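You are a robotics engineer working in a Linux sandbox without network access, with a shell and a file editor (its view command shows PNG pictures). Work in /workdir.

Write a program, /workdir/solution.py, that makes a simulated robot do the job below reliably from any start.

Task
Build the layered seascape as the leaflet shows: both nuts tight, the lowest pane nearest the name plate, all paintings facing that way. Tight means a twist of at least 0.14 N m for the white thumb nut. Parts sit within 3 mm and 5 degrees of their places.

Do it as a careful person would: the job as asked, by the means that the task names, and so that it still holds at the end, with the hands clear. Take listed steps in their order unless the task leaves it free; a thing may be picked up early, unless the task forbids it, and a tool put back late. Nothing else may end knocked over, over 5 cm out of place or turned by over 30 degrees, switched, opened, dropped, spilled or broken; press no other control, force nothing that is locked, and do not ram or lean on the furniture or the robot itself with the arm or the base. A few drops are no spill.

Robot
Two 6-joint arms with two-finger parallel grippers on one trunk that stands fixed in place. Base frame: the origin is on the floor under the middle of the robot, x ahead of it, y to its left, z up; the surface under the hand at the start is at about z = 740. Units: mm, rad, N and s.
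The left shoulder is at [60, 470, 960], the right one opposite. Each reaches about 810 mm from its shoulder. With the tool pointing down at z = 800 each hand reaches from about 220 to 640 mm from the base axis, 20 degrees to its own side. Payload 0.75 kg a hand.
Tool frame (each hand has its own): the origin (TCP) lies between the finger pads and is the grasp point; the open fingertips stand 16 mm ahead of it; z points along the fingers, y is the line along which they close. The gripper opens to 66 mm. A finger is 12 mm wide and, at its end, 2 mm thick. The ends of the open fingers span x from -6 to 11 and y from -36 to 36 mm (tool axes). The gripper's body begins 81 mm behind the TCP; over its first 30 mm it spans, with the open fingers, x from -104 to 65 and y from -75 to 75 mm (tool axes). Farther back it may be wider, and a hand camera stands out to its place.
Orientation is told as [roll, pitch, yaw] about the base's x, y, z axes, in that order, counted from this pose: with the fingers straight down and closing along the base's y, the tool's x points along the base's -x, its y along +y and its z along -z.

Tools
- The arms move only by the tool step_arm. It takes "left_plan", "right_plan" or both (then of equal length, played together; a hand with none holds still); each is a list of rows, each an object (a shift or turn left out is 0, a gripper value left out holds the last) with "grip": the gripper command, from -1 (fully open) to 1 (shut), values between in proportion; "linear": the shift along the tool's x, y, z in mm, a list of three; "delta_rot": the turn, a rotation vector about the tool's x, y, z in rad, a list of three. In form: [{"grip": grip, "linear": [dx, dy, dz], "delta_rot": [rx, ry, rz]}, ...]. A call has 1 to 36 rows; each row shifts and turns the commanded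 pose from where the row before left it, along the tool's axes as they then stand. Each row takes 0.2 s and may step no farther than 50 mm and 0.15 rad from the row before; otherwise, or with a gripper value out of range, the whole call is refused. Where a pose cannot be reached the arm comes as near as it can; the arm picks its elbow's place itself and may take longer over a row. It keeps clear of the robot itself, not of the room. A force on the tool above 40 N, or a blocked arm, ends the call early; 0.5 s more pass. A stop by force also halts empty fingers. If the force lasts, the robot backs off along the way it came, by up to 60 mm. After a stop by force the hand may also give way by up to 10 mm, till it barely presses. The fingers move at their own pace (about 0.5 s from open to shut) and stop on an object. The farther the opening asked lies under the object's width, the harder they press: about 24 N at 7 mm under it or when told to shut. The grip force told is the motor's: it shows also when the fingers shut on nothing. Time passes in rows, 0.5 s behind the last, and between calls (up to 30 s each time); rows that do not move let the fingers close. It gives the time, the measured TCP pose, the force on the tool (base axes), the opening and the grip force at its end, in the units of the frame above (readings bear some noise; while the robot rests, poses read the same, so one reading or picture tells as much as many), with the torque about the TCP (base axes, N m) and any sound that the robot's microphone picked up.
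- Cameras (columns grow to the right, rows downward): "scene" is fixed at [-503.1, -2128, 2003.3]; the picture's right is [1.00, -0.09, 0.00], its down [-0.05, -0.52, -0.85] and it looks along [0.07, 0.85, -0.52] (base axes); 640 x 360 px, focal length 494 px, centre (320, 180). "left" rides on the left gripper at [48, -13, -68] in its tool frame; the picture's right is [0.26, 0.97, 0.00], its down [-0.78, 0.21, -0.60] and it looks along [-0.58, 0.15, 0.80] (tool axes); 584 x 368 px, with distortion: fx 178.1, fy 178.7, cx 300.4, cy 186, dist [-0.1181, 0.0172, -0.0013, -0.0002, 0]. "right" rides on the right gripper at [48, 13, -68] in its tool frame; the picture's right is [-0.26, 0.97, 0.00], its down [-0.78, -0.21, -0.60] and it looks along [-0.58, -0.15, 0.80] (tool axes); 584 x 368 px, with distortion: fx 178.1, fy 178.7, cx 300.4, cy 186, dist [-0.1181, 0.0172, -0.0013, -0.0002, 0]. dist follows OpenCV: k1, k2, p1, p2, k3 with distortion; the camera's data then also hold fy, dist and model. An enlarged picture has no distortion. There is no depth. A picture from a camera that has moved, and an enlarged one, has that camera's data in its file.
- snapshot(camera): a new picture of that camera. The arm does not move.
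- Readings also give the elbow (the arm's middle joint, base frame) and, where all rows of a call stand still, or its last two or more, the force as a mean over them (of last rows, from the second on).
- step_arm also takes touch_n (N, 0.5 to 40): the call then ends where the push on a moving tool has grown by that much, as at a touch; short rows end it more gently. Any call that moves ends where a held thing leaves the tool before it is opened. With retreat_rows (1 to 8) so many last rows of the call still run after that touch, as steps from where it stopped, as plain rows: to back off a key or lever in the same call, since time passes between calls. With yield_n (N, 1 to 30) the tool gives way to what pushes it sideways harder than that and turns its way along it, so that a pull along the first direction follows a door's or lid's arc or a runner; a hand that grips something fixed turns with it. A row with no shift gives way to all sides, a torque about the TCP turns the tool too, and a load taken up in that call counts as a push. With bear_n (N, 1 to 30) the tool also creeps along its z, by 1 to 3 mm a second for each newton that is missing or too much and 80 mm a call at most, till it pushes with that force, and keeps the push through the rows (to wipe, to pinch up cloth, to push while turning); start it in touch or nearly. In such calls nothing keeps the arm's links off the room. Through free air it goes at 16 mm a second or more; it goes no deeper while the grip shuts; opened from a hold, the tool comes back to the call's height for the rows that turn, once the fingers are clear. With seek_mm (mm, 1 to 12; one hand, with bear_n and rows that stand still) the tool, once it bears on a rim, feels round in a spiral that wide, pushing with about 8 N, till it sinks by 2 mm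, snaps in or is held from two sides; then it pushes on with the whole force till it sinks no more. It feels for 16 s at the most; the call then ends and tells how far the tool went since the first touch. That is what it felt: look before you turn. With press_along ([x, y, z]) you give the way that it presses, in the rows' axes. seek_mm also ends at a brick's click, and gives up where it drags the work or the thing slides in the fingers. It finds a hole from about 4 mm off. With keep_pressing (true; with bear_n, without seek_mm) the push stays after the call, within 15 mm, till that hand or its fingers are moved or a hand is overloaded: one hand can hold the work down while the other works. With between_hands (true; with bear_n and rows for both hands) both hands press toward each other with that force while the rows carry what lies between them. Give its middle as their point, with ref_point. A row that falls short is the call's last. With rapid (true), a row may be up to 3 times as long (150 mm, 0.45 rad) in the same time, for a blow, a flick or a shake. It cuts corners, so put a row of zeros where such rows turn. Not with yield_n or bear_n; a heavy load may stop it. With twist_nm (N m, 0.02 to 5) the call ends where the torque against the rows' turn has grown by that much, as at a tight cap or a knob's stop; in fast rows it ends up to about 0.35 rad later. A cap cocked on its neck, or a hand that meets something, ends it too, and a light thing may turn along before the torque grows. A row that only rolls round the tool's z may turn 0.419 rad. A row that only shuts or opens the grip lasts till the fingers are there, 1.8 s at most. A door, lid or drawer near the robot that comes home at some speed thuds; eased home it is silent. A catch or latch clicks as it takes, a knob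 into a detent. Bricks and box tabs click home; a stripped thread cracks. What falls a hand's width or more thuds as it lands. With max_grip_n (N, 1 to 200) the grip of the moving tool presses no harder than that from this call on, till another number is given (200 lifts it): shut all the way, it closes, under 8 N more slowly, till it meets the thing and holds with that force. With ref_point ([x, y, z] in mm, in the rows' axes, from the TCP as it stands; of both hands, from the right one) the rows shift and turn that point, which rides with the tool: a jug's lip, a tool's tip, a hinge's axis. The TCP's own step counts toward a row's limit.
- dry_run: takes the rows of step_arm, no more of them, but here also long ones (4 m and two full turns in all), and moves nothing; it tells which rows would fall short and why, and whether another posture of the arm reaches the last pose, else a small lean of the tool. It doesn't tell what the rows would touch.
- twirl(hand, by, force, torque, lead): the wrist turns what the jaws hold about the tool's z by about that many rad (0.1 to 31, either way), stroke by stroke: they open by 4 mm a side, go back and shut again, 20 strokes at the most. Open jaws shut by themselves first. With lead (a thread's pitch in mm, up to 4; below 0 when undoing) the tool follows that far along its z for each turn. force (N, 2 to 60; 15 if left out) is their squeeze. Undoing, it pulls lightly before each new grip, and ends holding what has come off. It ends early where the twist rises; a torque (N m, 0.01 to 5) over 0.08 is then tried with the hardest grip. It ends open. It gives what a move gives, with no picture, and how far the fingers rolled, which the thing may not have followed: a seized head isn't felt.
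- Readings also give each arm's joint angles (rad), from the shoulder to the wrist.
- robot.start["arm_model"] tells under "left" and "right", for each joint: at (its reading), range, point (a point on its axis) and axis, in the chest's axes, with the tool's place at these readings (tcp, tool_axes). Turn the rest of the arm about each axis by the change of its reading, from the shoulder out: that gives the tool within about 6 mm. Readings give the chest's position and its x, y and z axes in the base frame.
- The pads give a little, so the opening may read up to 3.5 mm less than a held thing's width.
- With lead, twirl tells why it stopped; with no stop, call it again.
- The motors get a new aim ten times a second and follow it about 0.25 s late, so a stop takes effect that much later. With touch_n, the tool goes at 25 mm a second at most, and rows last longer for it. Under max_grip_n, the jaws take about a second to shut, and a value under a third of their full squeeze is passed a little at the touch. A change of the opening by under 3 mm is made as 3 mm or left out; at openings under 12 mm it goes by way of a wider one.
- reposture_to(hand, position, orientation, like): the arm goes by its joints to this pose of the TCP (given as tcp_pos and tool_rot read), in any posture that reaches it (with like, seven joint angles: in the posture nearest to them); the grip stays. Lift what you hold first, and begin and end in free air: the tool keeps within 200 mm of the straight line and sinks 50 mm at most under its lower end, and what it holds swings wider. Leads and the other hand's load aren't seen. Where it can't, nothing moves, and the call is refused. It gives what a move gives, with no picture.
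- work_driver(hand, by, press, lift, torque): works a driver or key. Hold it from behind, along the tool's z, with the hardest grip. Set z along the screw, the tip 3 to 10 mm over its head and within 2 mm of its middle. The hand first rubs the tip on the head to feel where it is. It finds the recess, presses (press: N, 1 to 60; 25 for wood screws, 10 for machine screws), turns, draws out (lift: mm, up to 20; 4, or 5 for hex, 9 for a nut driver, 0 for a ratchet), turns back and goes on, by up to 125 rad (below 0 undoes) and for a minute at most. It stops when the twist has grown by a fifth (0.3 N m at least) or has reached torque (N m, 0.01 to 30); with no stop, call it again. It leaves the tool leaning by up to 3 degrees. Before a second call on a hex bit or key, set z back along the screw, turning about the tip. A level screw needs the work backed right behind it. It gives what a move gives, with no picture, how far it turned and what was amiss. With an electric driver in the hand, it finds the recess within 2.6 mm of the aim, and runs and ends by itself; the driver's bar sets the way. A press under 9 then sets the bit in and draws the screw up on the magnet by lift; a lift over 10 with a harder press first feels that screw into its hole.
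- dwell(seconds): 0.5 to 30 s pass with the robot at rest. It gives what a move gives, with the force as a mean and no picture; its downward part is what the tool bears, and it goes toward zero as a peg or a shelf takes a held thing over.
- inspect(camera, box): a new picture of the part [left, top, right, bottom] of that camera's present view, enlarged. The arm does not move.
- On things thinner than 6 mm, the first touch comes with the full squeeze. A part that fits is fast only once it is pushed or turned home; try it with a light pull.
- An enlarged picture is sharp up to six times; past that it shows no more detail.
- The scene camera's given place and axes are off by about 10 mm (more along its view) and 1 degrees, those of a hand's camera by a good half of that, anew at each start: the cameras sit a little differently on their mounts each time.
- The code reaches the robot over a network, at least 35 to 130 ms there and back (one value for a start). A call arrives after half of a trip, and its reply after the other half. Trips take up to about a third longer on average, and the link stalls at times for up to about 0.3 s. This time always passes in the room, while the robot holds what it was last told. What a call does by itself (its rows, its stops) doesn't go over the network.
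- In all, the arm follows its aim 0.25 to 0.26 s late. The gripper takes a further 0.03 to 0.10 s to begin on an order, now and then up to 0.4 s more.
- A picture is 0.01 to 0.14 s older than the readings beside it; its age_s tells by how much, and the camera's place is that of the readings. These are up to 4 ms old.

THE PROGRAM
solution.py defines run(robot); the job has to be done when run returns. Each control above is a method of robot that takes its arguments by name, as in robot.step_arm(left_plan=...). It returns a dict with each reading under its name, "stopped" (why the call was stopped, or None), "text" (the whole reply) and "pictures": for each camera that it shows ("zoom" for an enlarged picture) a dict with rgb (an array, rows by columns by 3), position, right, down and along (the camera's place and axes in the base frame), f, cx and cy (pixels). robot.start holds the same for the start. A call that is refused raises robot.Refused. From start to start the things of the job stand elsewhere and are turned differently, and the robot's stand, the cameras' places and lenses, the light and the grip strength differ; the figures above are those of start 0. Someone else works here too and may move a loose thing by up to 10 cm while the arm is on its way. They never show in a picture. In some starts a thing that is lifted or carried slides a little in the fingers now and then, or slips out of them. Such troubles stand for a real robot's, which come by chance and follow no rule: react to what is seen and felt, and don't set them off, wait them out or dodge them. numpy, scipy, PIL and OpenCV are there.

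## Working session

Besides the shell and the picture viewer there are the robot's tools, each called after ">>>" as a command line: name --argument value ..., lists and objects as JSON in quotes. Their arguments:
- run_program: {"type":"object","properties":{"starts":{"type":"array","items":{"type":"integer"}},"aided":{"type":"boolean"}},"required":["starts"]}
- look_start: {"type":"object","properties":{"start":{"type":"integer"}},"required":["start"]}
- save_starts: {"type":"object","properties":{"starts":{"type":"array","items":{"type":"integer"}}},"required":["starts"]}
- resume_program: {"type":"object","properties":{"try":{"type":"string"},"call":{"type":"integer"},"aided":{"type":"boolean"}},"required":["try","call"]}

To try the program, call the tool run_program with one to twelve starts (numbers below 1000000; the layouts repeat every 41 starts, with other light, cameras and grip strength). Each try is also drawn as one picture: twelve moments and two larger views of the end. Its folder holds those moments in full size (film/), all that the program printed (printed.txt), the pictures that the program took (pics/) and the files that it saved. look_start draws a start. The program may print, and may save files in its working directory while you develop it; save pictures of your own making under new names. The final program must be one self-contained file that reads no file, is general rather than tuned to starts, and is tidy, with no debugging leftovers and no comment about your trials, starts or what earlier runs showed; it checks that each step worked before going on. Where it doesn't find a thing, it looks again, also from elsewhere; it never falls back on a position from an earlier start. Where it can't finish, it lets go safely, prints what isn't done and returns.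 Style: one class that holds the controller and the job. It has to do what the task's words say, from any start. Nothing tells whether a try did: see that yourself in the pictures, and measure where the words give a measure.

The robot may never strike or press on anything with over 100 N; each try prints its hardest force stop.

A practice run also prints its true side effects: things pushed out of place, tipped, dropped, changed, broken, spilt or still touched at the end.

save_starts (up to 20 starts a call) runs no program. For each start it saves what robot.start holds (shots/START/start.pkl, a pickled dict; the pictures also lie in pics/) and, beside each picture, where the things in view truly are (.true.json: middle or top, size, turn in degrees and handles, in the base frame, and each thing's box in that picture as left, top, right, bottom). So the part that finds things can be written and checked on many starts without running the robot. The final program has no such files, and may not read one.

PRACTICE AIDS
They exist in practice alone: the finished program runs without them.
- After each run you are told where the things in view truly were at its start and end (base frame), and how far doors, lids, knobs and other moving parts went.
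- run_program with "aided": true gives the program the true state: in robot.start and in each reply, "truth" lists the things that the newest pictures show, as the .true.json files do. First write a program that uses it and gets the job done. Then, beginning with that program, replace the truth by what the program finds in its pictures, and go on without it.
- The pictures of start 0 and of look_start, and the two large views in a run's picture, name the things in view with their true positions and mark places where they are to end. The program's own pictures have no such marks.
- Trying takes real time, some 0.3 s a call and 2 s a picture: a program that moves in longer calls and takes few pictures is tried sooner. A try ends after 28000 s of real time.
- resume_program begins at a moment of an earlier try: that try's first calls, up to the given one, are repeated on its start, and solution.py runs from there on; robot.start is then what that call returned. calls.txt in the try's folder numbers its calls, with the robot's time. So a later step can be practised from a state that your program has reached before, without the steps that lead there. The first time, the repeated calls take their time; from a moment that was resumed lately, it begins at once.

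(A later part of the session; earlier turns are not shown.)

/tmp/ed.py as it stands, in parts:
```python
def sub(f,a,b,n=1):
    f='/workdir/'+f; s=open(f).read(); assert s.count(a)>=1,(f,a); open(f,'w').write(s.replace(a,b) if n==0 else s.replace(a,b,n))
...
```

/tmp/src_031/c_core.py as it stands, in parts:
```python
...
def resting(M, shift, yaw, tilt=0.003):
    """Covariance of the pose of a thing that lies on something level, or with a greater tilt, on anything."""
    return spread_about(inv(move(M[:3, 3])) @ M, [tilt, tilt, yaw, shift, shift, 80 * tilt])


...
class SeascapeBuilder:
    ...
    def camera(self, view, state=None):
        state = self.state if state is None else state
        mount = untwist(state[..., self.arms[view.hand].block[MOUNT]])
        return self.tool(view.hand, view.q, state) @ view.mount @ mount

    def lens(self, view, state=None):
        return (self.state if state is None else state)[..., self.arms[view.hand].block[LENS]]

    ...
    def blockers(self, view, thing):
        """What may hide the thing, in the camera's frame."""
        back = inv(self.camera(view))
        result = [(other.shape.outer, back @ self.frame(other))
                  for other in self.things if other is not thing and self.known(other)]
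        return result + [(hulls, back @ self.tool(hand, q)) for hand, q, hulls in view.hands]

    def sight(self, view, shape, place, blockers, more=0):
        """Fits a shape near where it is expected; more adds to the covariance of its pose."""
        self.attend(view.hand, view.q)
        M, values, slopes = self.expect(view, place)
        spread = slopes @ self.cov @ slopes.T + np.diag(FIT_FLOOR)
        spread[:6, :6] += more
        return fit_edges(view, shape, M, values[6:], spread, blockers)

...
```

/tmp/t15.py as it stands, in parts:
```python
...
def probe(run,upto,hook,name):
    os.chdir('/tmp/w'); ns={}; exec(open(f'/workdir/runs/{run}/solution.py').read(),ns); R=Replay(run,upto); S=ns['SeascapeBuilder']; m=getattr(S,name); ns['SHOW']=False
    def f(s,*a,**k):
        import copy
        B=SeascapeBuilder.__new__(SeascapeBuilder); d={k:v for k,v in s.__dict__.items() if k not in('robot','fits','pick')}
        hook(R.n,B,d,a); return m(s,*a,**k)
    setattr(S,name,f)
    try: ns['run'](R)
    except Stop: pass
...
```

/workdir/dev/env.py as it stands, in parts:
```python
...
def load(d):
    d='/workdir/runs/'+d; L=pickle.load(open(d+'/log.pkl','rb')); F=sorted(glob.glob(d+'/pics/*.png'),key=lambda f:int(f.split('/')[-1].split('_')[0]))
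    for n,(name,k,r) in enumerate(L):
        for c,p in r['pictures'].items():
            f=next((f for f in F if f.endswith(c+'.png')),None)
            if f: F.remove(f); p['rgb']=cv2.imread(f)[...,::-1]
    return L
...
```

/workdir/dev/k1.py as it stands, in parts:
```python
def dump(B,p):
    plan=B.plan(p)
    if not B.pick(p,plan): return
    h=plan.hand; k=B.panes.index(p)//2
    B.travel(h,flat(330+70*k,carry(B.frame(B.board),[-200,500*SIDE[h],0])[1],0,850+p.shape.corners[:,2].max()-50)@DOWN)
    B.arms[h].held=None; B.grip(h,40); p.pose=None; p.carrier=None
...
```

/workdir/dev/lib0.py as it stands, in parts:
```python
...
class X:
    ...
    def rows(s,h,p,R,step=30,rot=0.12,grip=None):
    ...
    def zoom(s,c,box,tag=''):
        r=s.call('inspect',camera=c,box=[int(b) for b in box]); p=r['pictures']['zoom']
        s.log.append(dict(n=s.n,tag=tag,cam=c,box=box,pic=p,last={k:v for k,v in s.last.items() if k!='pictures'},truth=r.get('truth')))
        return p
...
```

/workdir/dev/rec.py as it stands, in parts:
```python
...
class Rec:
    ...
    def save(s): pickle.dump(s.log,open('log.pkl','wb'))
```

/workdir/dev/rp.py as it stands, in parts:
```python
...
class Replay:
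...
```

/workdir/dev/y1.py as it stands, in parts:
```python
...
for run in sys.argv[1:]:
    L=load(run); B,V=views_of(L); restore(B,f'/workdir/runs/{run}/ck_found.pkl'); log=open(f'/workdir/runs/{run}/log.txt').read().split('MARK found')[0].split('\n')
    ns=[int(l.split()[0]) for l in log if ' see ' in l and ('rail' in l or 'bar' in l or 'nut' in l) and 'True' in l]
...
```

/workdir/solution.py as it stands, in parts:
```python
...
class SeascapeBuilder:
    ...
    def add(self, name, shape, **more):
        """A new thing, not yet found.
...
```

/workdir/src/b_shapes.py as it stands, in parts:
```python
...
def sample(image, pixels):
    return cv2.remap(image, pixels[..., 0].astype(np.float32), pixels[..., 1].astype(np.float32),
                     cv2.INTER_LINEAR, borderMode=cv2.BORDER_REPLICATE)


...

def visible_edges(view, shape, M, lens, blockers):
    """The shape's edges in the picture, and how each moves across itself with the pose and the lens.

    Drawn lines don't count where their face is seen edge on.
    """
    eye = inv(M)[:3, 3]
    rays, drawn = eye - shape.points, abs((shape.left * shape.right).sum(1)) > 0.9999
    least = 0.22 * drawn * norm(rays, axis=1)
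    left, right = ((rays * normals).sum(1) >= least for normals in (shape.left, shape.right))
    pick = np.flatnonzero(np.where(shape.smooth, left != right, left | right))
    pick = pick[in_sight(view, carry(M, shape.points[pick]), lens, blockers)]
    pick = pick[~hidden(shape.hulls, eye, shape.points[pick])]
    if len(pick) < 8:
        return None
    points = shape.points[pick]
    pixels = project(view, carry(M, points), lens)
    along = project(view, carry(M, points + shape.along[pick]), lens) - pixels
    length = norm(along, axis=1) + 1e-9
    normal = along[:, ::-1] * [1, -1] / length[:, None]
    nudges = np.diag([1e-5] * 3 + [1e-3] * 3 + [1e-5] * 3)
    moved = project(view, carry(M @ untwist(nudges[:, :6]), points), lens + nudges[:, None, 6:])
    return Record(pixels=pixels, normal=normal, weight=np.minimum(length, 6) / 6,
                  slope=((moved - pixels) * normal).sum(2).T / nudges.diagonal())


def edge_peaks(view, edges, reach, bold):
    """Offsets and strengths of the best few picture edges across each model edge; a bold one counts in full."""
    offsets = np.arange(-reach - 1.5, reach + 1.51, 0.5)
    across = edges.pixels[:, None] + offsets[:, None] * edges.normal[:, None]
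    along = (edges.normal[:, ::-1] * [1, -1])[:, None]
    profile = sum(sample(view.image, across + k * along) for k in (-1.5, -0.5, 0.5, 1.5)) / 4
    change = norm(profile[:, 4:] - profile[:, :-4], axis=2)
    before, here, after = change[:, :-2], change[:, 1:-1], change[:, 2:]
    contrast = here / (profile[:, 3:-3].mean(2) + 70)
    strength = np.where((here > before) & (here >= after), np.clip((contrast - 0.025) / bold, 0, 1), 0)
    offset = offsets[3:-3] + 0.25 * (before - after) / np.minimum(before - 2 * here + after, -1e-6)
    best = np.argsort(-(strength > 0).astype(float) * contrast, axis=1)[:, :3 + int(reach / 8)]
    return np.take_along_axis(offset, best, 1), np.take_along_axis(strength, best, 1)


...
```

View /tmp/m.png

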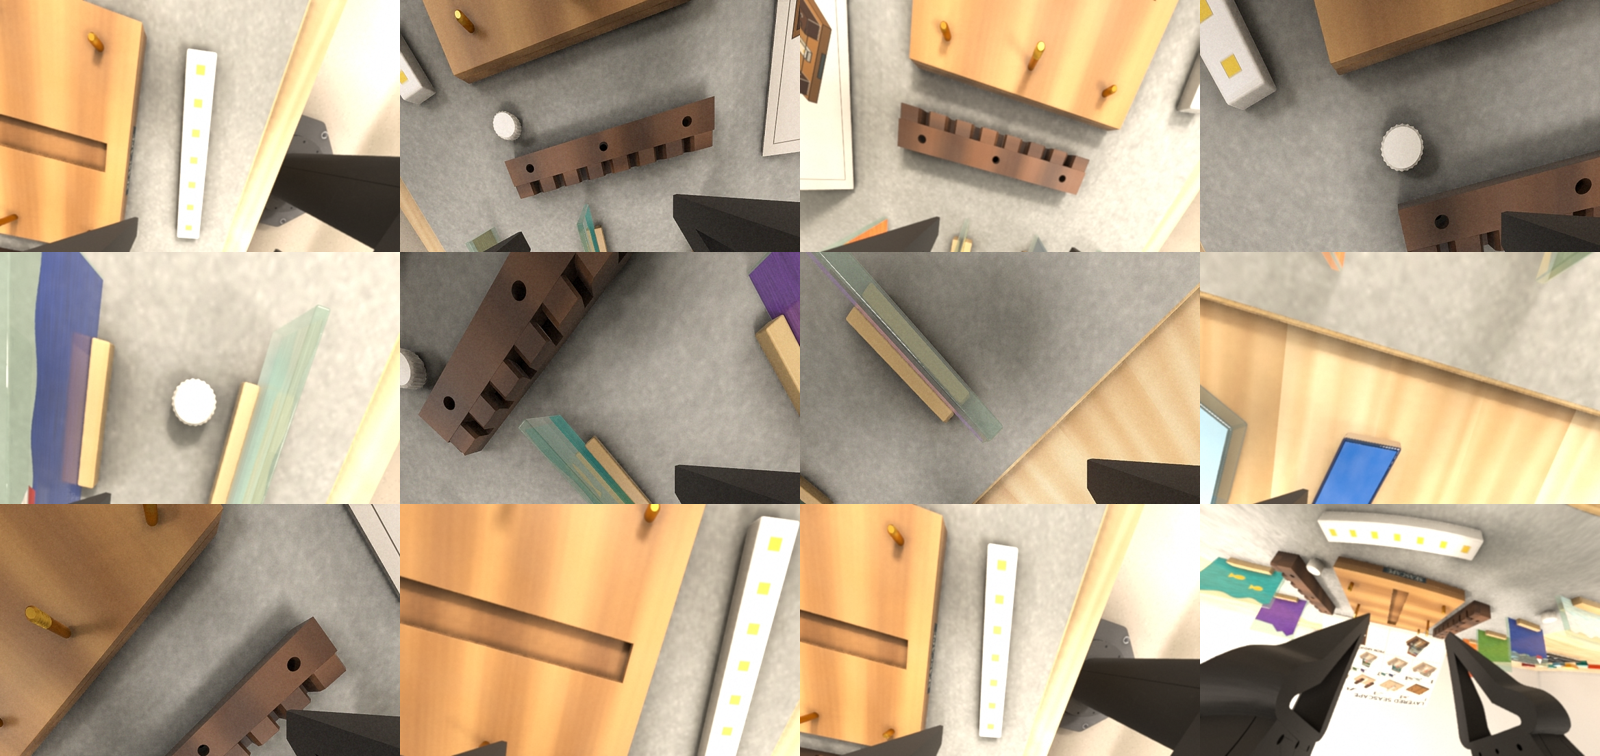

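>>> run_program --starts '[410]' --aided true

```text
start 410: the program ran to its end; ended at 166 s after 78 calls; force stops 0; side effects: none; picture: runs/033_start410/film.png
truly, at the start (base frame, mm): seascape base middle [535.0, 30.0, 778.0], turned -90.0 degrees; light bar middle [388.0, 13.0, 758.0], turned 10.0 degrees; notched rail middle [545.0, 169.0, 763.0], turned 90.0 degrees; notched rail middle [544.0, -144.0, 763.0], turned 91.0 degrees; sand pane middle [405.0, -245.0, 775.0], turned -90.0 degrees; surf pane middle [390.0, 305.0, 781.0], turned -90.0 degrees; wave pane middle [515.0, -245.0, 787.0], turned -90.0 degrees; boat pane middle [475.0, 305.0, 793.0], turned -90.0 degrees; lighthouse pane middle [560.0, 305.0, 799.0], turned -90.0 degrees; hill pane middle [630.0, -265.0, 805.0], turned -90.0 degrees; sunset pane middle [653.0, 325.0, 811.0], turned -90.0 degrees; white thumb nut middle [466.0, -101.0, 759.0], turned 167.0 degrees; white thumb nut middle [422.0, 285.0, 759.0], turned -178.0 degrees; seascape board middle [605.0, 30.0, 751.0], turned -90.0 degrees
truly, at the end (base frame, mm): seascape base middle [535.0, 30.0, 778.0], turned -90.0 degrees; light bar middle [388.0, 13.0, 758.0], turned 10.0 degrees; notched rail middle [545.0, 169.0, 763.0], turned 90.0 degrees; notched rail middle [544.0, -144.0, 763.0], turned 91.0 degrees; sand pane middle [405.0, -245.0, 775.0], turned -90.0 degrees; surf pane middle [390.0, 305.0, 781.0], turned -90.0 degrees; wave pane middle [515.0, -245.0, 787.0], turned -90.0 degrees; boat pane middle [475.0, 305.0, 793.0], turned -90.0 degrees; lighthouse pane middle [560.0, 305.0, 799.0], turned -90.0 degrees; hill pane middle [630.0, -265.0, 805.0], turned -90.0 degrees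; sunset pane middle [653.0, 325.0, 811.0], turned -90.0 degrees; white thumb nut middle [466.0, -101.0, 759.0], turned 167.0 degrees; white thumb nut middle [422.0, 285.0, 759.0], turned -178.0 degrees; seascape board middle [605.0, 30.0, 751.0], turned -90.0 degrees; seascape leaflet middle [777.0, 30.0, 883.0], turned -90.0 degrees; teal t-shirt middle [523.0, -620.0, 770.0], its own corners (two of the hem, then the upper outer ends) [[446.0, -599.0, 742.0], [512.0, -649.0, 745.0], [511.0, -706.0, 741.0], [468.0, -531.0, 741.0]], the middle of its top edge [622.0, -645.0, 749.0], 18% lying open
Traceback (most recent call last):
  File "solution.py", line 2198, in g
    r.say(name.upper(),*[getattr(x,'name',x) for x in a if isinstance(x,str) or hasattr(x,'name')]); out=f(s,*a,**k)
                                                                                                         ~^^^^^^^^^^
  File "solution.py", line 1937, in turn_over
    raise RuntimeError(f"no hand can turn the {thing.name} over")
RuntimeError: no hand can turn the light bar over
```

```bash
cd /workdir && awk '$1>=33' runs/033_start410/log.txt | grep -v "TRUE\|TEXT" | cut -c1-230 | head -120
```

```text
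34  travel right True [ 300. -330. 1000.] miss [ 0.6 -1.2  1.7]
34 MATCH base
34   see base True 0.86/206/1.4 moved (0.4,-0.3,-5.7|0.1,-2.1,0.0) pose (536.4,30.5,750.0|0.0,-0.0,178.8)
34 MATCH -> True
34   see base True 0.87/127/0.9 moved (2.8,6.1,-0.8|0.4,-0.4,-0.1) pose (537.1,32.3,750.0|0.1,-0.0,180.0)
34   see base True 0.78/150/1.3 moved (-0.9,-3.3,0.2|-0.5,0.2,0.1) pose (536.8,32.2,750.0|-0.0,-0.0,-180.0)
34   see base True 0.85/171/0.8 moved (1.8,0.0,-0.3|0.0,-0.2,0.0) pose (536.6,32.0,750.0|-0.1,-0.0,-179.9)
34   see base True 0.89/89/0.4 moved (0.0,0.8,1.0|0.1,0.1,-0.0) pose (536.5,32.0,750.0|-0.1,-0.0,-179.9)
34   see base True 0.92/195/0.8 moved (3.2,-1.8,2.9|-1.3,-0.6,-1.0) pose (534.6,29.7,750.0|0.1,0.0,179.9)
34   see base True 0.82/159/1.5 moved (1.4,2.6,0.4|0.1,-0.1,-0.3) pose (534.3,29.9,750.0|0.0,0.1,179.9)
34   see base True 0.90/119/0.7 moved (-1.0,0.1,-0.3|0.1,0.2,0.1) pose (534.4,29.8,750.0|0.0,0.1,179.9)
34   see base True 0.90/120/0.6 moved (1.2,-0.6,-0.7|-0.2,-0.1,-0.0) pose (533.9,29.1,750.0|0.0,0.1,179.8)
34   see base True 0.93/105/0.5 moved (-0.5,-0.9,1.5|-0.2,0.1,0.0) pose (533.9,29.1,750.0|0.0,0.1,179.8)
34   see base True 0.94/84/0.4 moved (-0.8,-0.0,-0.0|-0.0,0.1,-0.0) pose (533.9,28.9,750.0|0.0,0.1,179.8)
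34   see base True 0.93/90/0.6 moved (-1.1,0.3,0.4|-0.0,0.1,-0.1) pose (533.7,28.3,750.0|0.0,0.1,179.8)
34   see base True 0.89/44/0.3 moved (-1.3,-0.4,-0.0|-0.0,0.1,0.1) pose (533.8,28.3,750.0|0.0,0.1,179.8)
34   see base None 0.98/17/0.3 moved (0.6,-0.1,-0.3|0.0,-0.0,0.0) pose (533.8,28.3,750.0|0.0,0.1,179.8)
34   see board True 0.85/244/2.1 moved (-4.8,-0.4,1.7|-0.1,0.1,-0.3) pose (601.1,28.6,750.0|0.0,0.0,-0.2)
34   see board True 0.64/129/1.8 moved (-0.1,-2.0,0.3|-0.2,-0.1,-0.2) pose (601.2,28.1,750.0|-0.0,-0.0,-0.3)
34   see board True 0.81/199/1.4 moved (0.3,2.0,0.8|0.0,0.0,0.3) pose (601.0,28.4,750.1|-0.0,0.0,-0.3)
34   see board False 0.48/119/2.2 moved (-0.7,0.2,-0.9|0.1,0.1,-0.0) pose (601.0,28.4,750.1|-0.0,0.0,-0.3)
34   see board True 0.61/112/1.9 moved (1.7,-1.0,-0.2|-0.2,-0.1,0.1) pose (601.6,28.4,750.0|-0.1,0.0,-0.2)
34   see board True 0.71/213/2.1 moved (2.6,0.9,0.1|0.1,-0.1,0.0) pose (602.4,28.6,750.1|-0.1,0.1,-0.2)
34   see board True 0.78/175/1.4 moved (-0.2,-0.1,-0.6|-0.0,0.1,-0.1) pose (602.4,29.2,750.0|-0.1,0.1,-0.3)
34   see board True 0.90/194/1.6 moved (-0.4,-1.7,-0.5|-0.3,0.2,0.0) pose (602.2,28.5,750.1|-0.2,0.1,-0.2)
34   see board True 0.87/137/1.7 moved (-0.7,2.9,2.0|0.3,0.0,0.1) pose (602.2,28.5,750.1|-0.1,0.1,-0.3)
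34   see board True 0.89/194/1.2 moved (-0.1,-1.1,-0.2|-0.1,0.0,-0.1) pose (602.0,28.4,750.1|-0.2,0.1,-0.3)
34   see board True 0.87/194/2.4 moved (2.2,-0.5,-1.3|0.0,-0.2,-0.0) pose (602.2,28.3,750.0|-0.1,0.1,-0.3)
34   see board True 0.88/165/1.1 moved (-0.6,0.7,1.3|0.2,0.0,0.0) pose (602.2,28.3,750.1|-0.1,0.1,-0.2)
34   see board True 0.85/202/1.3 moved (1.0,1.2,1.8|0.1,-0.2,0.0) pose (602.6,28.4,750.1|-0.2,0.1,-0.2)
34   see board True 0.88/133/1.7 moved (0.5,0.4,-0.6|0.1,0.1,-0.1) pose (602.7,28.4,750.1|-0.1,0.1,-0.2)
34 SEARCH light bar
34 EXAMINE light bar
35  travel left True [374.19  49.5  892.83] miss [ 0.51 -0.32 -0.73]
36 MATCH light bar
36   see light bar True 0.77/107/3.8 moved (0.0,0.0,-5.7|-0.1,-0.5,0.0) pose (386.7,11.6,766.3|116.4,137.3,-0.0)
36 MATCH -> True
36 MATCH light bar
36   see light bar True 0.83/106/1.9 moved (0.1,0.0,-1.4|-0.0,-0.0,0.0) pose (386.2,14.3,766.5|116.3,137.3,-0.0)
36 MATCH -> True
36 MATCH light bar
36   see light bar True 0.86/106/1.8 moved (0.0,0.0,-1.2|-0.0,-0.0,0.0) pose (386.1,14.6,766.4|-116.3,-137.4,0.0)
36 MATCH -> True
36 MATCH light bar
36   see light bar True 0.90/107/1.5 moved (0.0,0.0,-0.9|-0.0,0.0,-0.0) pose (386.1,14.8,766.5|-116.3,-137.4,0.0)
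36 MATCH -> True
36 EXAMINE -> True
36 SEARCH -> None
36 SEARCH rail
36 EXAMINE rail
37  travel left True [ 300.  330. 1000.] miss [ 2.15 -1.18  0.78]
38  travel right True [ 532.79 -183.45  897.49] miss [-1.45  2.29 -0.44]
39 MATCH rail
39   see rail True 0.86/361/0.8 moved (0.0,0.0,0.9|-0.0,-0.2,-0.0) pose (543.3,-146.3,750.2|-0.0,-0.0,0.3)
39 MATCH -> True
39 MATCH rail
39   see rail True 0.86/361/0.3 moved (0.0,-0.0,-0.0|-0.0,-0.0,-0.0) pose (543.2,-146.3,750.2|-0.0,-0.1,0.3)
39 MATCH -> True
39 MATCH rail
39   see rail True 0.86/361/0.3 moved (0.0,-0.0,-0.0|-0.0,-0.0,0.0) pose (543.1,-146.2,750.2|-0.0,-0.0,0.3)
39 MATCH -> True
39 MATCH rail
39   see rail True 0.86/361/0.2 moved (0.0,-0.0,-0.0|-0.0,-0.0,-0.0) pose (543.0,-146.2,750.2|-0.0,-0.0,0.3)
39 MATCH -> True
39 EXAMINE -> True
39 SEARCH -> None
39 SEARCH rail
39 EXAMINE rail
40  travel left True [534.19 212.21 898.32] miss [ 1.   -0.34  0.89]
41 MATCH rail
41   see rail True 0.74/314/1.6 moved (-0.0,0.0,-2.3|0.2,0.1,0.0) pose (546.9,164.7,750.1|0.0,-0.0,-0.2)
41 MATCH -> True
41 MATCH rail
41   see rail True 0.74/314/0.4 moved (0.0,-0.0,-0.1|0.0,-0.0,0.0) pose (546.8,164.6,750.1|0.0,-0.1,-0.2)
41 MATCH -> True
41 MATCH rail
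41   see rail True 0.74/314/0.4 moved (-0.0,-0.0,-0.1|0.0,-0.0,-0.0) pose (546.7,164.6,750.1|0.0,-0.0,-0.2)
41 MATCH -> True
41 MATCH rail
41   see rail True 0.74/314/0.2 moved (0.0,0.0,-0.1|0.0,-0.0,-0.0) pose (546.7,164.5,750.1|0.0,-0.0,-0.2)
41 MATCH -> True
41 EXAMINE -> True
41 SEARCH -> None
41 SEARCH nut
41 EXAMINE nut
42  travel right True [ 452.79 -141.99  859.71] miss [ 0.03  2.62 -0.5 ]
43 MATCH nut
43   see nut True 0.94/63/0.9 moved (-0.0,0.0,-1.0|-0.1,0.1,0.0) pose (465.4,-102.9,750.1|-0.0,0.0,0.0)
43 MATCH -> True
43 MATCH nut
43   see nut True 0.95/63/0.4 moved (-0.0,-0.0,-0.3|-0.0,0.0,0.0) pose (465.5,-102.8,750.1|-0.0,0.0,0.0)
43 MATCH -> True
43 EXAMINE -> True
43 SEARCH -> None
43 SEARCH nut
43 EXAMINE nut
44  travel left True [409.19 320.76 860.54] miss [-1.4  -0.25 -0.39]
45 MATCH nut
45 MATCH -> False
45 EXAMINE -> False
45 EXAMINE nut
46  travel right True [ 515.26 -231.12  861.49] miss [-0.53 -0.79 -0.25]
47 MATCH nut
47 MATCH -> False
47 EXAMINE -> False
47 EXAMINE nut
48  travel right True [ 609.49 -343.03  855.18] miss [-0.65 -0.56  1.94]
49 MATCH nut
49 MATCH -> False
49 EXAMINE -> False
49 EXAMINE nut
50  travel left True [601.69 465.76 860.54] miss [ 0.36 -0.98 -0.09]
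51 MATCH nut
51 MATCH -> False
51 EXAMINE -> False
51 EXAMINE nut
52  travel right True [ 541.99 -130.53  855.18] miss [ 0.44 -0.34 -0.58]
53 MATCH nut
53 MATCH -> False
53 EXAMINE -> False
```

```bash
cd /workdir && cat dev/rp.py | cut -c1-250; cat > /tmp/t16.py <<'E'
exec(open('/tmp/t15.py').read().split('import copy\ndef h1')[0])
import copy
def overlay(B,view,t,M,name,z=3):
    e=visible_edges(view,t.shape,inv(B.camera(view))@M if M[2,3]>600 else M,B.lens(view),B.blockers(view,t))
    im=cv2.resize(view.image.clip(0,255).astype(np.uint8),None,fx=z,fy=z,interpolation=cv2.INTER_CUBIC)
    for a in (e.pixels+.5)*z-.5: cv2.circle(im,tuple(int(round(v*4)) for v in a),4,(255,0,255),-1,cv2.LINE_AA,2)
    lo=np.maximum(e.pixels.min(0)*z-30,0).astype(int); hi=(e.pixels.max(0)*z+30).astype(int)
    cv2.imwrite(name,im[lo[1]:hi[1],lo[0]:hi[0],::-1])
def h(n,B,d,a):
    if a[0].kind in('bar','nut') and n in(36,45) and a[3]==5:
        d,a=copy.deepcopy((d,a)); B.__dict__.update(d); t,V,P=a[:3]; rows=[]
        pickle.dump(V[0].image,open(f'/tmp/im{n}.pkl','wb'))
        for k,M in enumerate(P):
            t.pose=M; x=B.sight(V[0],t.shape,lambda _:M,B.blockers(V[0],t),resting(M,*a[3:])); rows.append((round(float(x.share),2),round(x.size),round(float(x.surprise),1)))
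            if k==0: overlay(B,V[0],t,x.pose,f'/tmp/o{n}.png',2 if n==36 else 5)
        print(n,rows)
probe('033_start410',50,h,'match')
E
python3 /tmp/t16.py; python3 - <<'E'
from PIL import Image
a=Image.open('/tmp/o36.png'); b=Image.open('/tmp/o45.png'); print(a.size,b.size)
W=Image.new('RGB',(a.width+b.width,max(a.height,b.height))); W.paste(a,(0,0)); W.paste(b,(a.width,0)); W.save('/tmp/m.png')
E
```

```text
# replay of a logged run: replies and pictures in the logged order, whatever is asked
exec(open('/workdir/dev/env.py').read())
import glob
class Stop(BaseException): pass
class Replay:
    Refused=ZeroDivisionError
    def __init__(s,run,upto=1e9):
        s.L=pickle.load(open(f'/workdir/runs/{run}/log.pkl','rb')); s.n=0; s.upto=upto; st=int(run.split('start')[1])
        s.files=sorted(glob.glob(f'/workdir/runs/{run}/pics/*.png')); s.dir=f'/workdir/runs/{run}/pics'
        s.pics=[(f,json.load(open(f[:-3]+'json'))) for f in s.files]; s.k=0
        s.start=s.fill(s.L[0][2])
    def fill(s,r):
        r=dict(r); out={}
        for c,p in r['pictures'].items():
            for f,j in s.pics:
                if f.endswith(c+'.png') and np.allclose(j['position'],p['position'],atol=.06) and abs(j['f']-p['f'])<.06 and abs(j['cx']-p['cx'])<.06: out[c]={**p,'rgb':cv2.imread(f)[...,::-1]}; break
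            else: out[c]={**p,'rgb':np.zeros((368,584,3),np.uint8)}
        r['pictures']=out; return r
    def __getattr__(s,name):
        def f(**k):
            if s.n>=min(s.upto,len(s.L)-1): raise Stop
            s.n+=1; assert s.L[s.n][0]==name,(s.n,name,s.L[s.n][0]); return s.fill(s.L[s.n][2])
        return f
def replay(run,upto):
    "steps through the log without the program's logic; gives builder and the views taken"
    R=Replay(run); B=SeascapeBuilder(R); views=[]
    for n in range(1,upto+1):
        name,k,_=R.L[n]; r=B.call(name)
        if name in('snapshot','inspect'): v=B.view_of(k['camera'],list(r['pictures'].values())[0]); v.n=n; views.append(v)
    return B,views
def surveyed(run):
    R=Replay(run); n=[i for i,l in enumerate(R.L) if l[0]=='snapshot'][13]; B,V=replay(run,n)
    B.see_fingers(*V[:7]); B.see_fingers(*V[7:])
    assert B.find_base(V) and B.find_board(V); return B,V,R
36 [(0.59, 162, 2.1), (0.59, 162, 2.2), (0.37, 150, 1.0), (0.56, 103, 1.5), (0.76, 107, 3.8), (0.76, 106, 3.8), (0.56, 103, 1.5), (0.37, 150, 1.1)]
45 [(0.57, 63, 0.4), (0.42, 34, 0.4), (0.44, 33, 0.4), (0.39, 34, 1.1), (0.36, 34, 1.0), (0.43, 34, 0.4), (0.44, 34, 0.4), (0.42, 33, 0.4), (0.44, 33, 0.5), (0.36, 34, 0.6), (0.37, 34, 0.9), (0.39, 34, 0.5), (0.43, 34, 0.6), (0.51, 56, 1.1), (0.45, 33, 0.4)]
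(174, 624) (380, 407)
```

View /tmp/m.png

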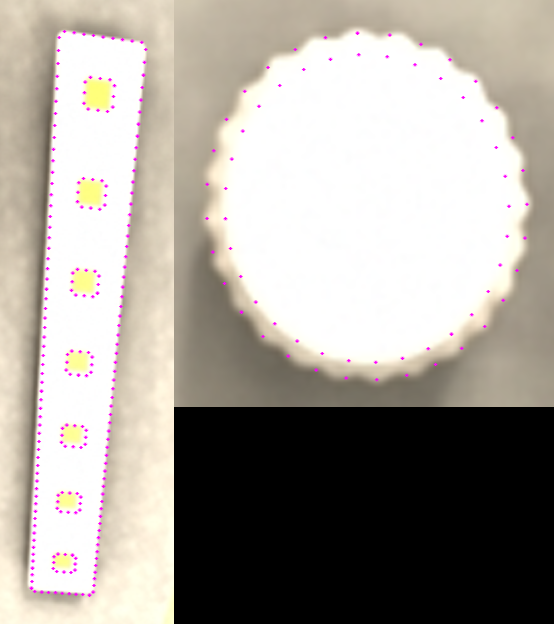

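```bash
cd /workdir && python3 - <<'E'
import pickle,numpy as np,cv2,glob
np.set_printoptions(linewidth=220)
im=pickle.load(open('/tmp/im36.pkl','rb'))
b=im[...,2]; y=(im[...,0]>250)&(im[...,1]>250)&(b<160)
n,l,st,c=cv2.connectedComponentsWithStats(y.astype(np.uint8))
k=np.argmax(st[1:,4]*(st[1:,2]<20)*(st[1:,3]<20))+1; print(st[k],c[k]); x0,y0=c[k].round().astype(int)
for ch in range(3): print(im[y0,x0-30:x0+31,ch].astype(int))
# brightness per camera
rows=[]
for d in sorted(glob.glob('runs/03[0-2]_*')+glob.glob('runs/02[5-9]_*')):
    for cam in ('left','right'):
        f=sorted(glob.glob(f'{d}/pics/0[0-4]*_{cam}.png'))[1:6]
        if f: rows.append((np.mean([(cv2.imread(x).min(2)>250).mean() for x in f]),np.mean([np.median(cv2.imread(x)) for x in f]),d[5:],cam))
rows.sort(reverse=True); print(len(rows))
for r in rows[:22]+rows[-5:]: print(f'{r[0]:.3f} {r[1]:.0f}',r[2],r[3])
E
```

```text
[288  96  12  13 140] [293.22142857 102.05      ]
[162 156 152 147 141 134 127 124 156 229 255 255 255 254 254 255 255 254 255 255 254 255 255 255 255 252 254 255 255 255 255 255 255 254 254 252 251 255 255 255 255 254 255 255 255 255 255 255 255 255 255 255 248 180
 169 172 174 178 182 187 192]
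[152 146 142 136 131 124 117 113 143 218 255 255 255 254 255 255 254 255 255 255 255 255 255 255 255 252 254 255 255 255 255 255 255 254 254 252 251 255 255 255 255 254 255 255 255 255 255 255 255 255 255 255 239 169
 158 161 164 168 172 177 181]
[134 129 125 121 116 109 102  97 127 203 249 253 255 253 255 255 255 255 255 255 255 255 250 235 194 151 129 123 123 123 123 123 122 122 125 133 161 208 242 254 255 254 254 255 255 255 255 255 255 255 254 251 225 152
 142 145 147 151 155 159 162]
140
0.067 158 032_start410 left
0.038 128 025_start170 right
0.038 128 029_start247 left
0.025 144 032_start419 right
0.019 124 031_start333 left
0.015 127 026_start188 left
0.011 119 032_start419 left
0.008 125 030_start287 left
0.004 121 031_start357 left
0.004 134 031_start346 right
0.003 136 029_start247 right
0.003 128 030_start293 left
0.003 116 029_start267 left
0.003 121 026_start205 left
0.002 131 026_start205 right
0.002 131 030_start287 right
0.002 115 025_start170 left
0.002 124 030_start303 right
0.002 125 032_start434 right
0.002 100 026_start196 left
0.002 108 025_start168 left
0.002 110 026_start199 right
0.000 82 032_start424 right
0.000 79 026_start209 left
0.000 77 032_start411 right
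0.000 77 029_start246 left
0.000 75 031_start338 left
```

```bash
cd /workdir && python3 - <<'E'
import pickle,numpy as np,cv2,glob
np.set_printoptions(linewidth=250)
tiles=[]
for s in (410,411,413,415,416,419,424,428):
    f=sorted(glob.glob(f'runs/032_start{s}/pics/*zoom.png'))[0]; im=cv2.imread(f)[...,::-1].astype(float)
    y=((im[...,0]-im[...,2]>70)&(im[...,1]-im[...,2]>60)&(im[...,0]-im[...,1]<35)).astype(np.uint8)
    n,l,st,c=cv2.connectedComponentsWithStats(y)
    ok=(st[:,2]<20)&(st[:,3]<20)&(st[:,4]>0.6*st[:,2]*st[:,3]); k=np.argmax(st[:,4]*ok); x0,y0=c[k].round().astype(int)
    t=im[y0-30:y0+30,x0-30:x0+30]
    if t.shape[:2]==(60,60): tiles.append(cv2.resize(t.astype(np.uint8),None,fx=5,fy=5,interpolation=cv2.INTER_NEAREST))
    if s in(411,416):
        for ch in (0,2): print(im[y0,x0-28:x0+29,ch].astype(int))
while len(tiles)<8: tiles.append(tiles[0]*0)
cv2.imwrite('/tmp/m.png',np.vstack([np.hstack(tiles[:4]),np.hstack(tiles[4:])])[...,::-1])
E
grep -h "see light bar True" runs/031_*/log.txt | awk '{print $6}' | cut -d/ -f1 | sort | uniq -c | tr '\n' ' '
```

```text
[125 120 115 110 106 101 100  90 141 228 250 254 255 255 255 255 255 255 255 255 255 232 238 253 254 254 254 255 255 255 254 254 254 248 224 255 255 255 255 255 255 255 255 255 254 255 255 212 129 128 129 132 133 136 140 141 143]
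[108 102  97  93  90  85  83  70 117 199 221 231 238 240 239 239 239 239 239 238 231 165 121 100  87  85  85  86  87  87  86  86  94 117 143 222 240 241 242 242 242 241 240 240 233 231 234 188 107 109 111 113 114 117 121 123 124]
[205 204 205 204 208 207 206 205 207 207 205 205 203 204 203 205 203 201 200 202 205 207 195 191 198 201 199 200 202 203 201 200 198 189 195 206 204 204 203 205 208 208 206 206 203 203 203 203 205 207 206 207 206 204 203 205 205]
[200 200 200 199 200 199 199 200 199 201 199 200 196 198 198 199 196 197 196 198 199 188 147 102  77  68  63  64  65  65  65  66  78 104 150 189 196 198 199 199 199 198 197 198 195 194 195 196 198 201 199 200 199 196 195 197 198]
      1 0.64       1 0.73       1 0.76       1 0.79       1 0.81       3 0.82       1 0.83       1 0.85       4 0.86       2 0.87       1 0.88       5 0.89       5 0.90       7 0.91       3 0.92       5 0.93       3 0.94       7 0.95      17 0.96       9 0.97      17 0.98       3 0.99 
```

View /tmp/m.png

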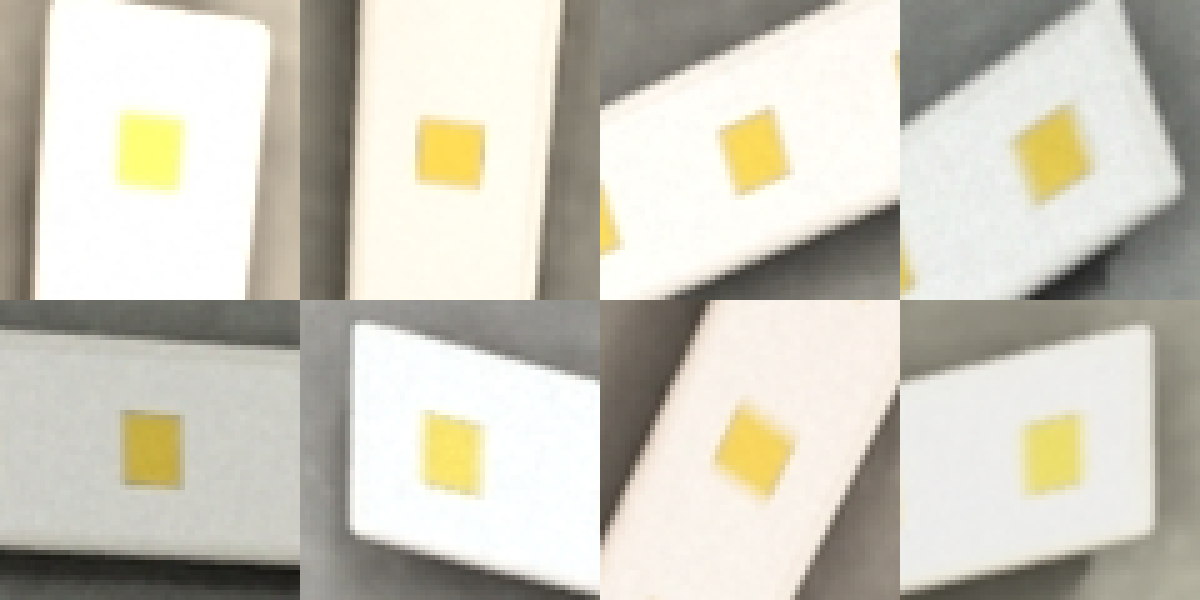

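```bash
cd /workdir && cp -r src /tmp/src_032 && python3 - <<'E'
exec(open('/tmp/ed.py').read())
sub('src/b_shapes.py','''def visible_edges(view, shape, M, lens, blockers):
    """The shape's edges in the picture, and how each moves across itself with the pose and the lens.

    Drawn lines don't count where their face is seen edge on.
''','''def glare(view, pixels, normal, offsets):
    """Whether the picture is burnt out to white so far across these edges."""
    return sample(view.image, pixels[:, None] + offsets[..., None] * normal[:, None]).min(2) > 248


def visible_edges(view, shape, M, lens, blockers):
    """The shape's edges in the picture, and how each moves across itself with the pose and the lens.

    Drawn lines don't count where their face is seen edge on, nor creases where both faces glare.
''')
sub('src/b_shapes.py','''    return Record(pixels=pixels, normal=normal, weight=np.minimum(length, 6) / 6,
''','''    lost = (left & right & ~drawn)[pick] & glare(view, pixels, normal, np.array([-1.5, 0, 1.5])).all(1)
    return Record(pixels=pixels, normal=normal, weight=np.minimum(length, 6) / np.where(lost, 60, 6),
''')
sub('src/b_shapes.py','''    """Offsets and strengths of the best few picture edges across each model edge; a bold one counts in full."""
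''','''    """Offsets and strengths of the best few picture edges across each model edge; a bold one counts in full.

    What glares looks larger than it is.
    """
''')
sub('src/b_shapes.py','''    return np.take_along_axis(offset, best, 1), np.take_along_axis(strength, best, 1)
''','''    offset = np.take_along_axis(offset, best, 1)
    bloom = sum(0.7 * side * glare(view, edges.pixels, edges.normal, offset + 2.5 * side) for side in (1, -1))
    return offset + bloom, np.take_along_axis(strength, best, 1)
''')
E
cat > /tmp/t16.py <<'E'
exec(open('/tmp/t15.py').read().split('import copy\ndef h1')[0])
import copy
def h(n,B,d,a):
    if a[0].kind in('bar','nut') and a[3]==5:
        d,a=copy.deepcopy((d,a)); B.__dict__.update(d); t,V,P=a[:3]; rows=[]
        for k,M in enumerate(P):
            t.pose=M; x=B.sight(V[0],t.shape,lambda _:M,B.blockers(V[0],t),resting(M,*a[3:])); rows.append((round(float(x.share),2),round(x.size),round(float(x.surprise),1)) if x else (0,0,0))
        if t.kind=='nut': rows=[rows[0],max(rows[1:-2]),rows[-2],rows[-1]] if len(rows)==15 else rows
        else: rows=rows[::2]
        print(run,n,V[0].hand,t.kind,rows,flush=True)
for run in sys.argv[1:]:
    try: probe(run,57,h,'match')
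    except Exception as e: print(run,'ERR',repr(e)[:80])
E
export OMP_NUM_THREADS=1; (python3 /tmp/t16.py 033_start410 031_start346 031_start333 031_start338 > /tmp/a.txt & python3 /tmp/t16.py 029_start247 025_start170 031_start357 031_start330 > /tmp/b.txt; wait); cat /tmp/a.txt /tmp/b.txt
```

```text
033_start410 36 left bar [(0.94, 161, 1.3), (0.47, 121, 1.4), (0.96, 105, 1.2), (0.47, 122, 1.4)]
033_start410 43 right nut [(0.94, 63, 0.9), (0.57, 34, 0.5), (0.52, 57, 1.0), (0.56, 33, 0.4)]
033_start410 45 left nut [(0.71, 53, 1.2), (0.45, 33, 0.5), (0.53, 56, 0.6), (0.44, 33, 0.7)]
033_start410 47 right nut [(0.16, 55, 1.3), (0.24, 29, 1.5), (0.15, 42, 1.5), (0.19, 30, 1.2)]
033_start410 49 right nut [(0.1, 59, 0.1), (0.18, 32, 1.0), (0.09, 46, 0.7), (0.05, 21, 1.1)]
033_start410 51 left nut [(0.07, 62, 0.9), (0.25, 33, 2.2), (0.07, 58, 1.0), (0.04, 33, 0.7)]
033_start410 53 right nut [(0.08, 58, 0.9), (0.16, 39, 0.9), (0.09, 45, 0.7), (0.08, 40, 0.8)]
033_start410 56 left nut [(0.14, 62, 0.6), (0.22, 34, 2.1), (0.1, 51, 0.6), (0.11, 32, 1.3)]
031_start346 36 right bar [(0.92, 154, 0.7), (0.57, 147, 3.6), (0.96, 97, 1.1), (0.51, 97, 0.7)]
031_start346 43 right nut [(0.63, 62, 0.7), (0.46, 33, 1.0), (0.47, 59, 1.0), (0.42, 34, 1.0)]
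031_start346 45 left nut [(0.93, 63, 0.7), (0.64, 35, 0.8), (0.56, 52, 1.2), (0.53, 42, 0.9)]
031_start346 47 right nut [(0.63, 63, 0.6), (0.48, 34, 0.6), (0.46, 59, 1.0), (0.43, 34, 0.5)]
031_start346 49 left nut [(0.07, 59, 0.0), (0.15, 39, 1.3), (0.07, 46, 0.5), (0.07, 39, 0.9)]
031_start346 51 left nut [(0.07, 62, 1.5), (0.11, 32, 2.0), (0.04, 52, 0.6), (0.04, 42, 1.3)]
031_start346 53 left nut [(0.16, 77, 0.5), (0.27, 40, 1.4), (0.16, 47, 0.7), (0.17, 61, 0.5)]
031_start346 55 left nut [(0.03, 63, 0.1), (0.09, 32, 1.8), (0.03, 52, 0.1), (0.04, 42, 0.4)]
031_start333 36 right bar [(0.88, 164, 1.2), (0.5, 125, 1.4), (0.93, 104, 0.8), (0.5, 124, 1.4)]
031_start333 42 left nut [(0.77, 61, 1.1), (0.55, 42, 0.4), (0.55, 51, 0.7), (0.55, 42, 0.4)]
031_start333 44 right nut [(0.66, 56, 0.4), (0.55, 33, 0.8), (0.73, 44, 0.5), (0.48, 31, 1.0)]
031_start338 36 left bar [(0.96, 165, 1.5), (0.54, 105, 1.5), (0.95, 107, 1.3), (0.54, 105, 1.5)]
031_start338 43 left nut [(0.76, 56, 0.6), (0.56, 30, 0.5), (0.6, 44, 0.8), (0.48, 31, 0.5)]
031_start338 45 right nut [(0.88, 56, 0.6), (0.57, 30, 0.6), (0.61, 44, 1.1), (0.47, 31, 0.5)]
031_start357 36 right bar [(0.8, 155, 0.9), (0.65, 136, 1.9), (0.89, 97, 1.1), (0.44, 113, 1.7)]
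031_start357 42 left nut [(0.95, 61, 0.9), (0.63, 34, 1.5), (0.56, 53, 1.2), (0.56, 40, 1.1)]
031_start357 44 right nut [(0.73, 55, 1.4), (0.52, 34, 0.5), (0.48, 59, 0.4), (0.44, 33, 0.6)]
031_start330 36 left bar [(0.97, 155, 1.0), (0.48, 138, 2.5), (0.99, 98, 0.7), (0.47, 138, 2.5)]
031_start330 43 left nut [(0.87, 61, 0.6), (0.57, 34, 0.8), (0.5, 57, 0.7), (0.51, 32, 0.6)]
031_start330 45 left nut [(0.84, 63, 0.6), (0.59, 34, 0.9), (0.46, 59, 1.4), (0.57, 33, 0.8)]Traceback (most recent call last):
  File "<string>", line 845, in sight
  File "<string>", line 544, in fit_edges
AttributeError: 'types.SimpleNamespace' object has no attribute 'bold'
Traceback (most recent call last):
  File "<string>", line 845, in sight
  File "<string>", line 544, in fit_edges
AttributeError: 'types.SimpleNamespace' object has no attribute 'bold'
```

```bash
cd /workdir && cat > /tmp/t17.py <<'E'
exec(open('/tmp/t15.py').read().split('import copy\ndef h1')[0])
import copy
os.makedirs('/tmp/ex',exist_ok=True)
def h(n,B,d,a):
    if n not in done:
        done.add(n); d=copy.deepcopy(d); k=[t is a[0] for t in S[0].things].index(True) if 0 else None
def grab(run,upto):
    os.chdir('/tmp/w'); ns={}; exec(open(f'/workdir/runs/{run}/solution.py').read(),ns); R=Replay(run,upto); S=ns['SeascapeBuilder']; ns['SHOW']=False
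    m,e=S.match,S.examine; cur=[None]
    def ex(s,thing,*a,**k):
        cur[0]=a; return e(s,thing,*a,**k)
    def f(s,thing,views,poses,shift,yaw,*a,**k):
        if cur[0] is not None and shift==5:
            d=ns['_plain']({k:v for k,v in s.__dict__.items() if k not in('robot','fits','pick','reply')}); v=views[0]
            truth=[t for l in R.L[:R.n+1] for t in (l[2].get('truth') or [])]
            pickle.dump((d,[t is thing for t in s.things].index(True),Record(**{k:x for k,x in vars(v).items() if k!='ov'}),cur[0],{k:x for k,x in s.reply.items() if k!='pictures'},R.L[R.n][2].get('truth')),open(f'/tmp/ex/{run}_{R.n:03d}.pkl','wb')); cur[0]=None
        return m(s,thing,views,poses,shift,yaw,*a,**k)
    S.match,S.examine=f,ex
    try: ns['run'](R)
    except Stop: pass
for run in sys.argv[1:]:
    L=open(f'/workdir/runs/{run}/log.txt').read().split('\n'); n=[int(l.split()[0]) for l in L if ' MARK found' in l]
    if n:
        try: grab(run,n[0])
        except Exception as e: print(run,'ERR',repr(e)[:80])
E
export OMP_NUM_THREADS=1; R=($(cd runs; ls -d 033_* 031_* 030_* 029_* 026_* 025_*)); echo ${#R[@]}; (timeout 560 python3 /tmp/t17.py $(for i in ${!R[@]}; do [ $((i%2)) = 0 ] && echo ${R[$i]}; done | sort -r) > /tmp/a.txt 2>&1 & timeout 560 python3 /tmp/t17.py $(for i in ${!R[@]}; do [ $((i%2)) = 1 ] && echo ${R[$i]}; done | sort -r) > /tmp/b.txt 2>&1; wait); tail -3 /tmp/a.txt /tmp/b.txt; ls /tmp/ex | wc -l; ls /tmp/ex | cut -c1-12 | uniq | wc -l; du -sh /tmp/ex
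```

```text
57
215
40
2.1G	/tmp/extail: option used in invalid context -- 3
```

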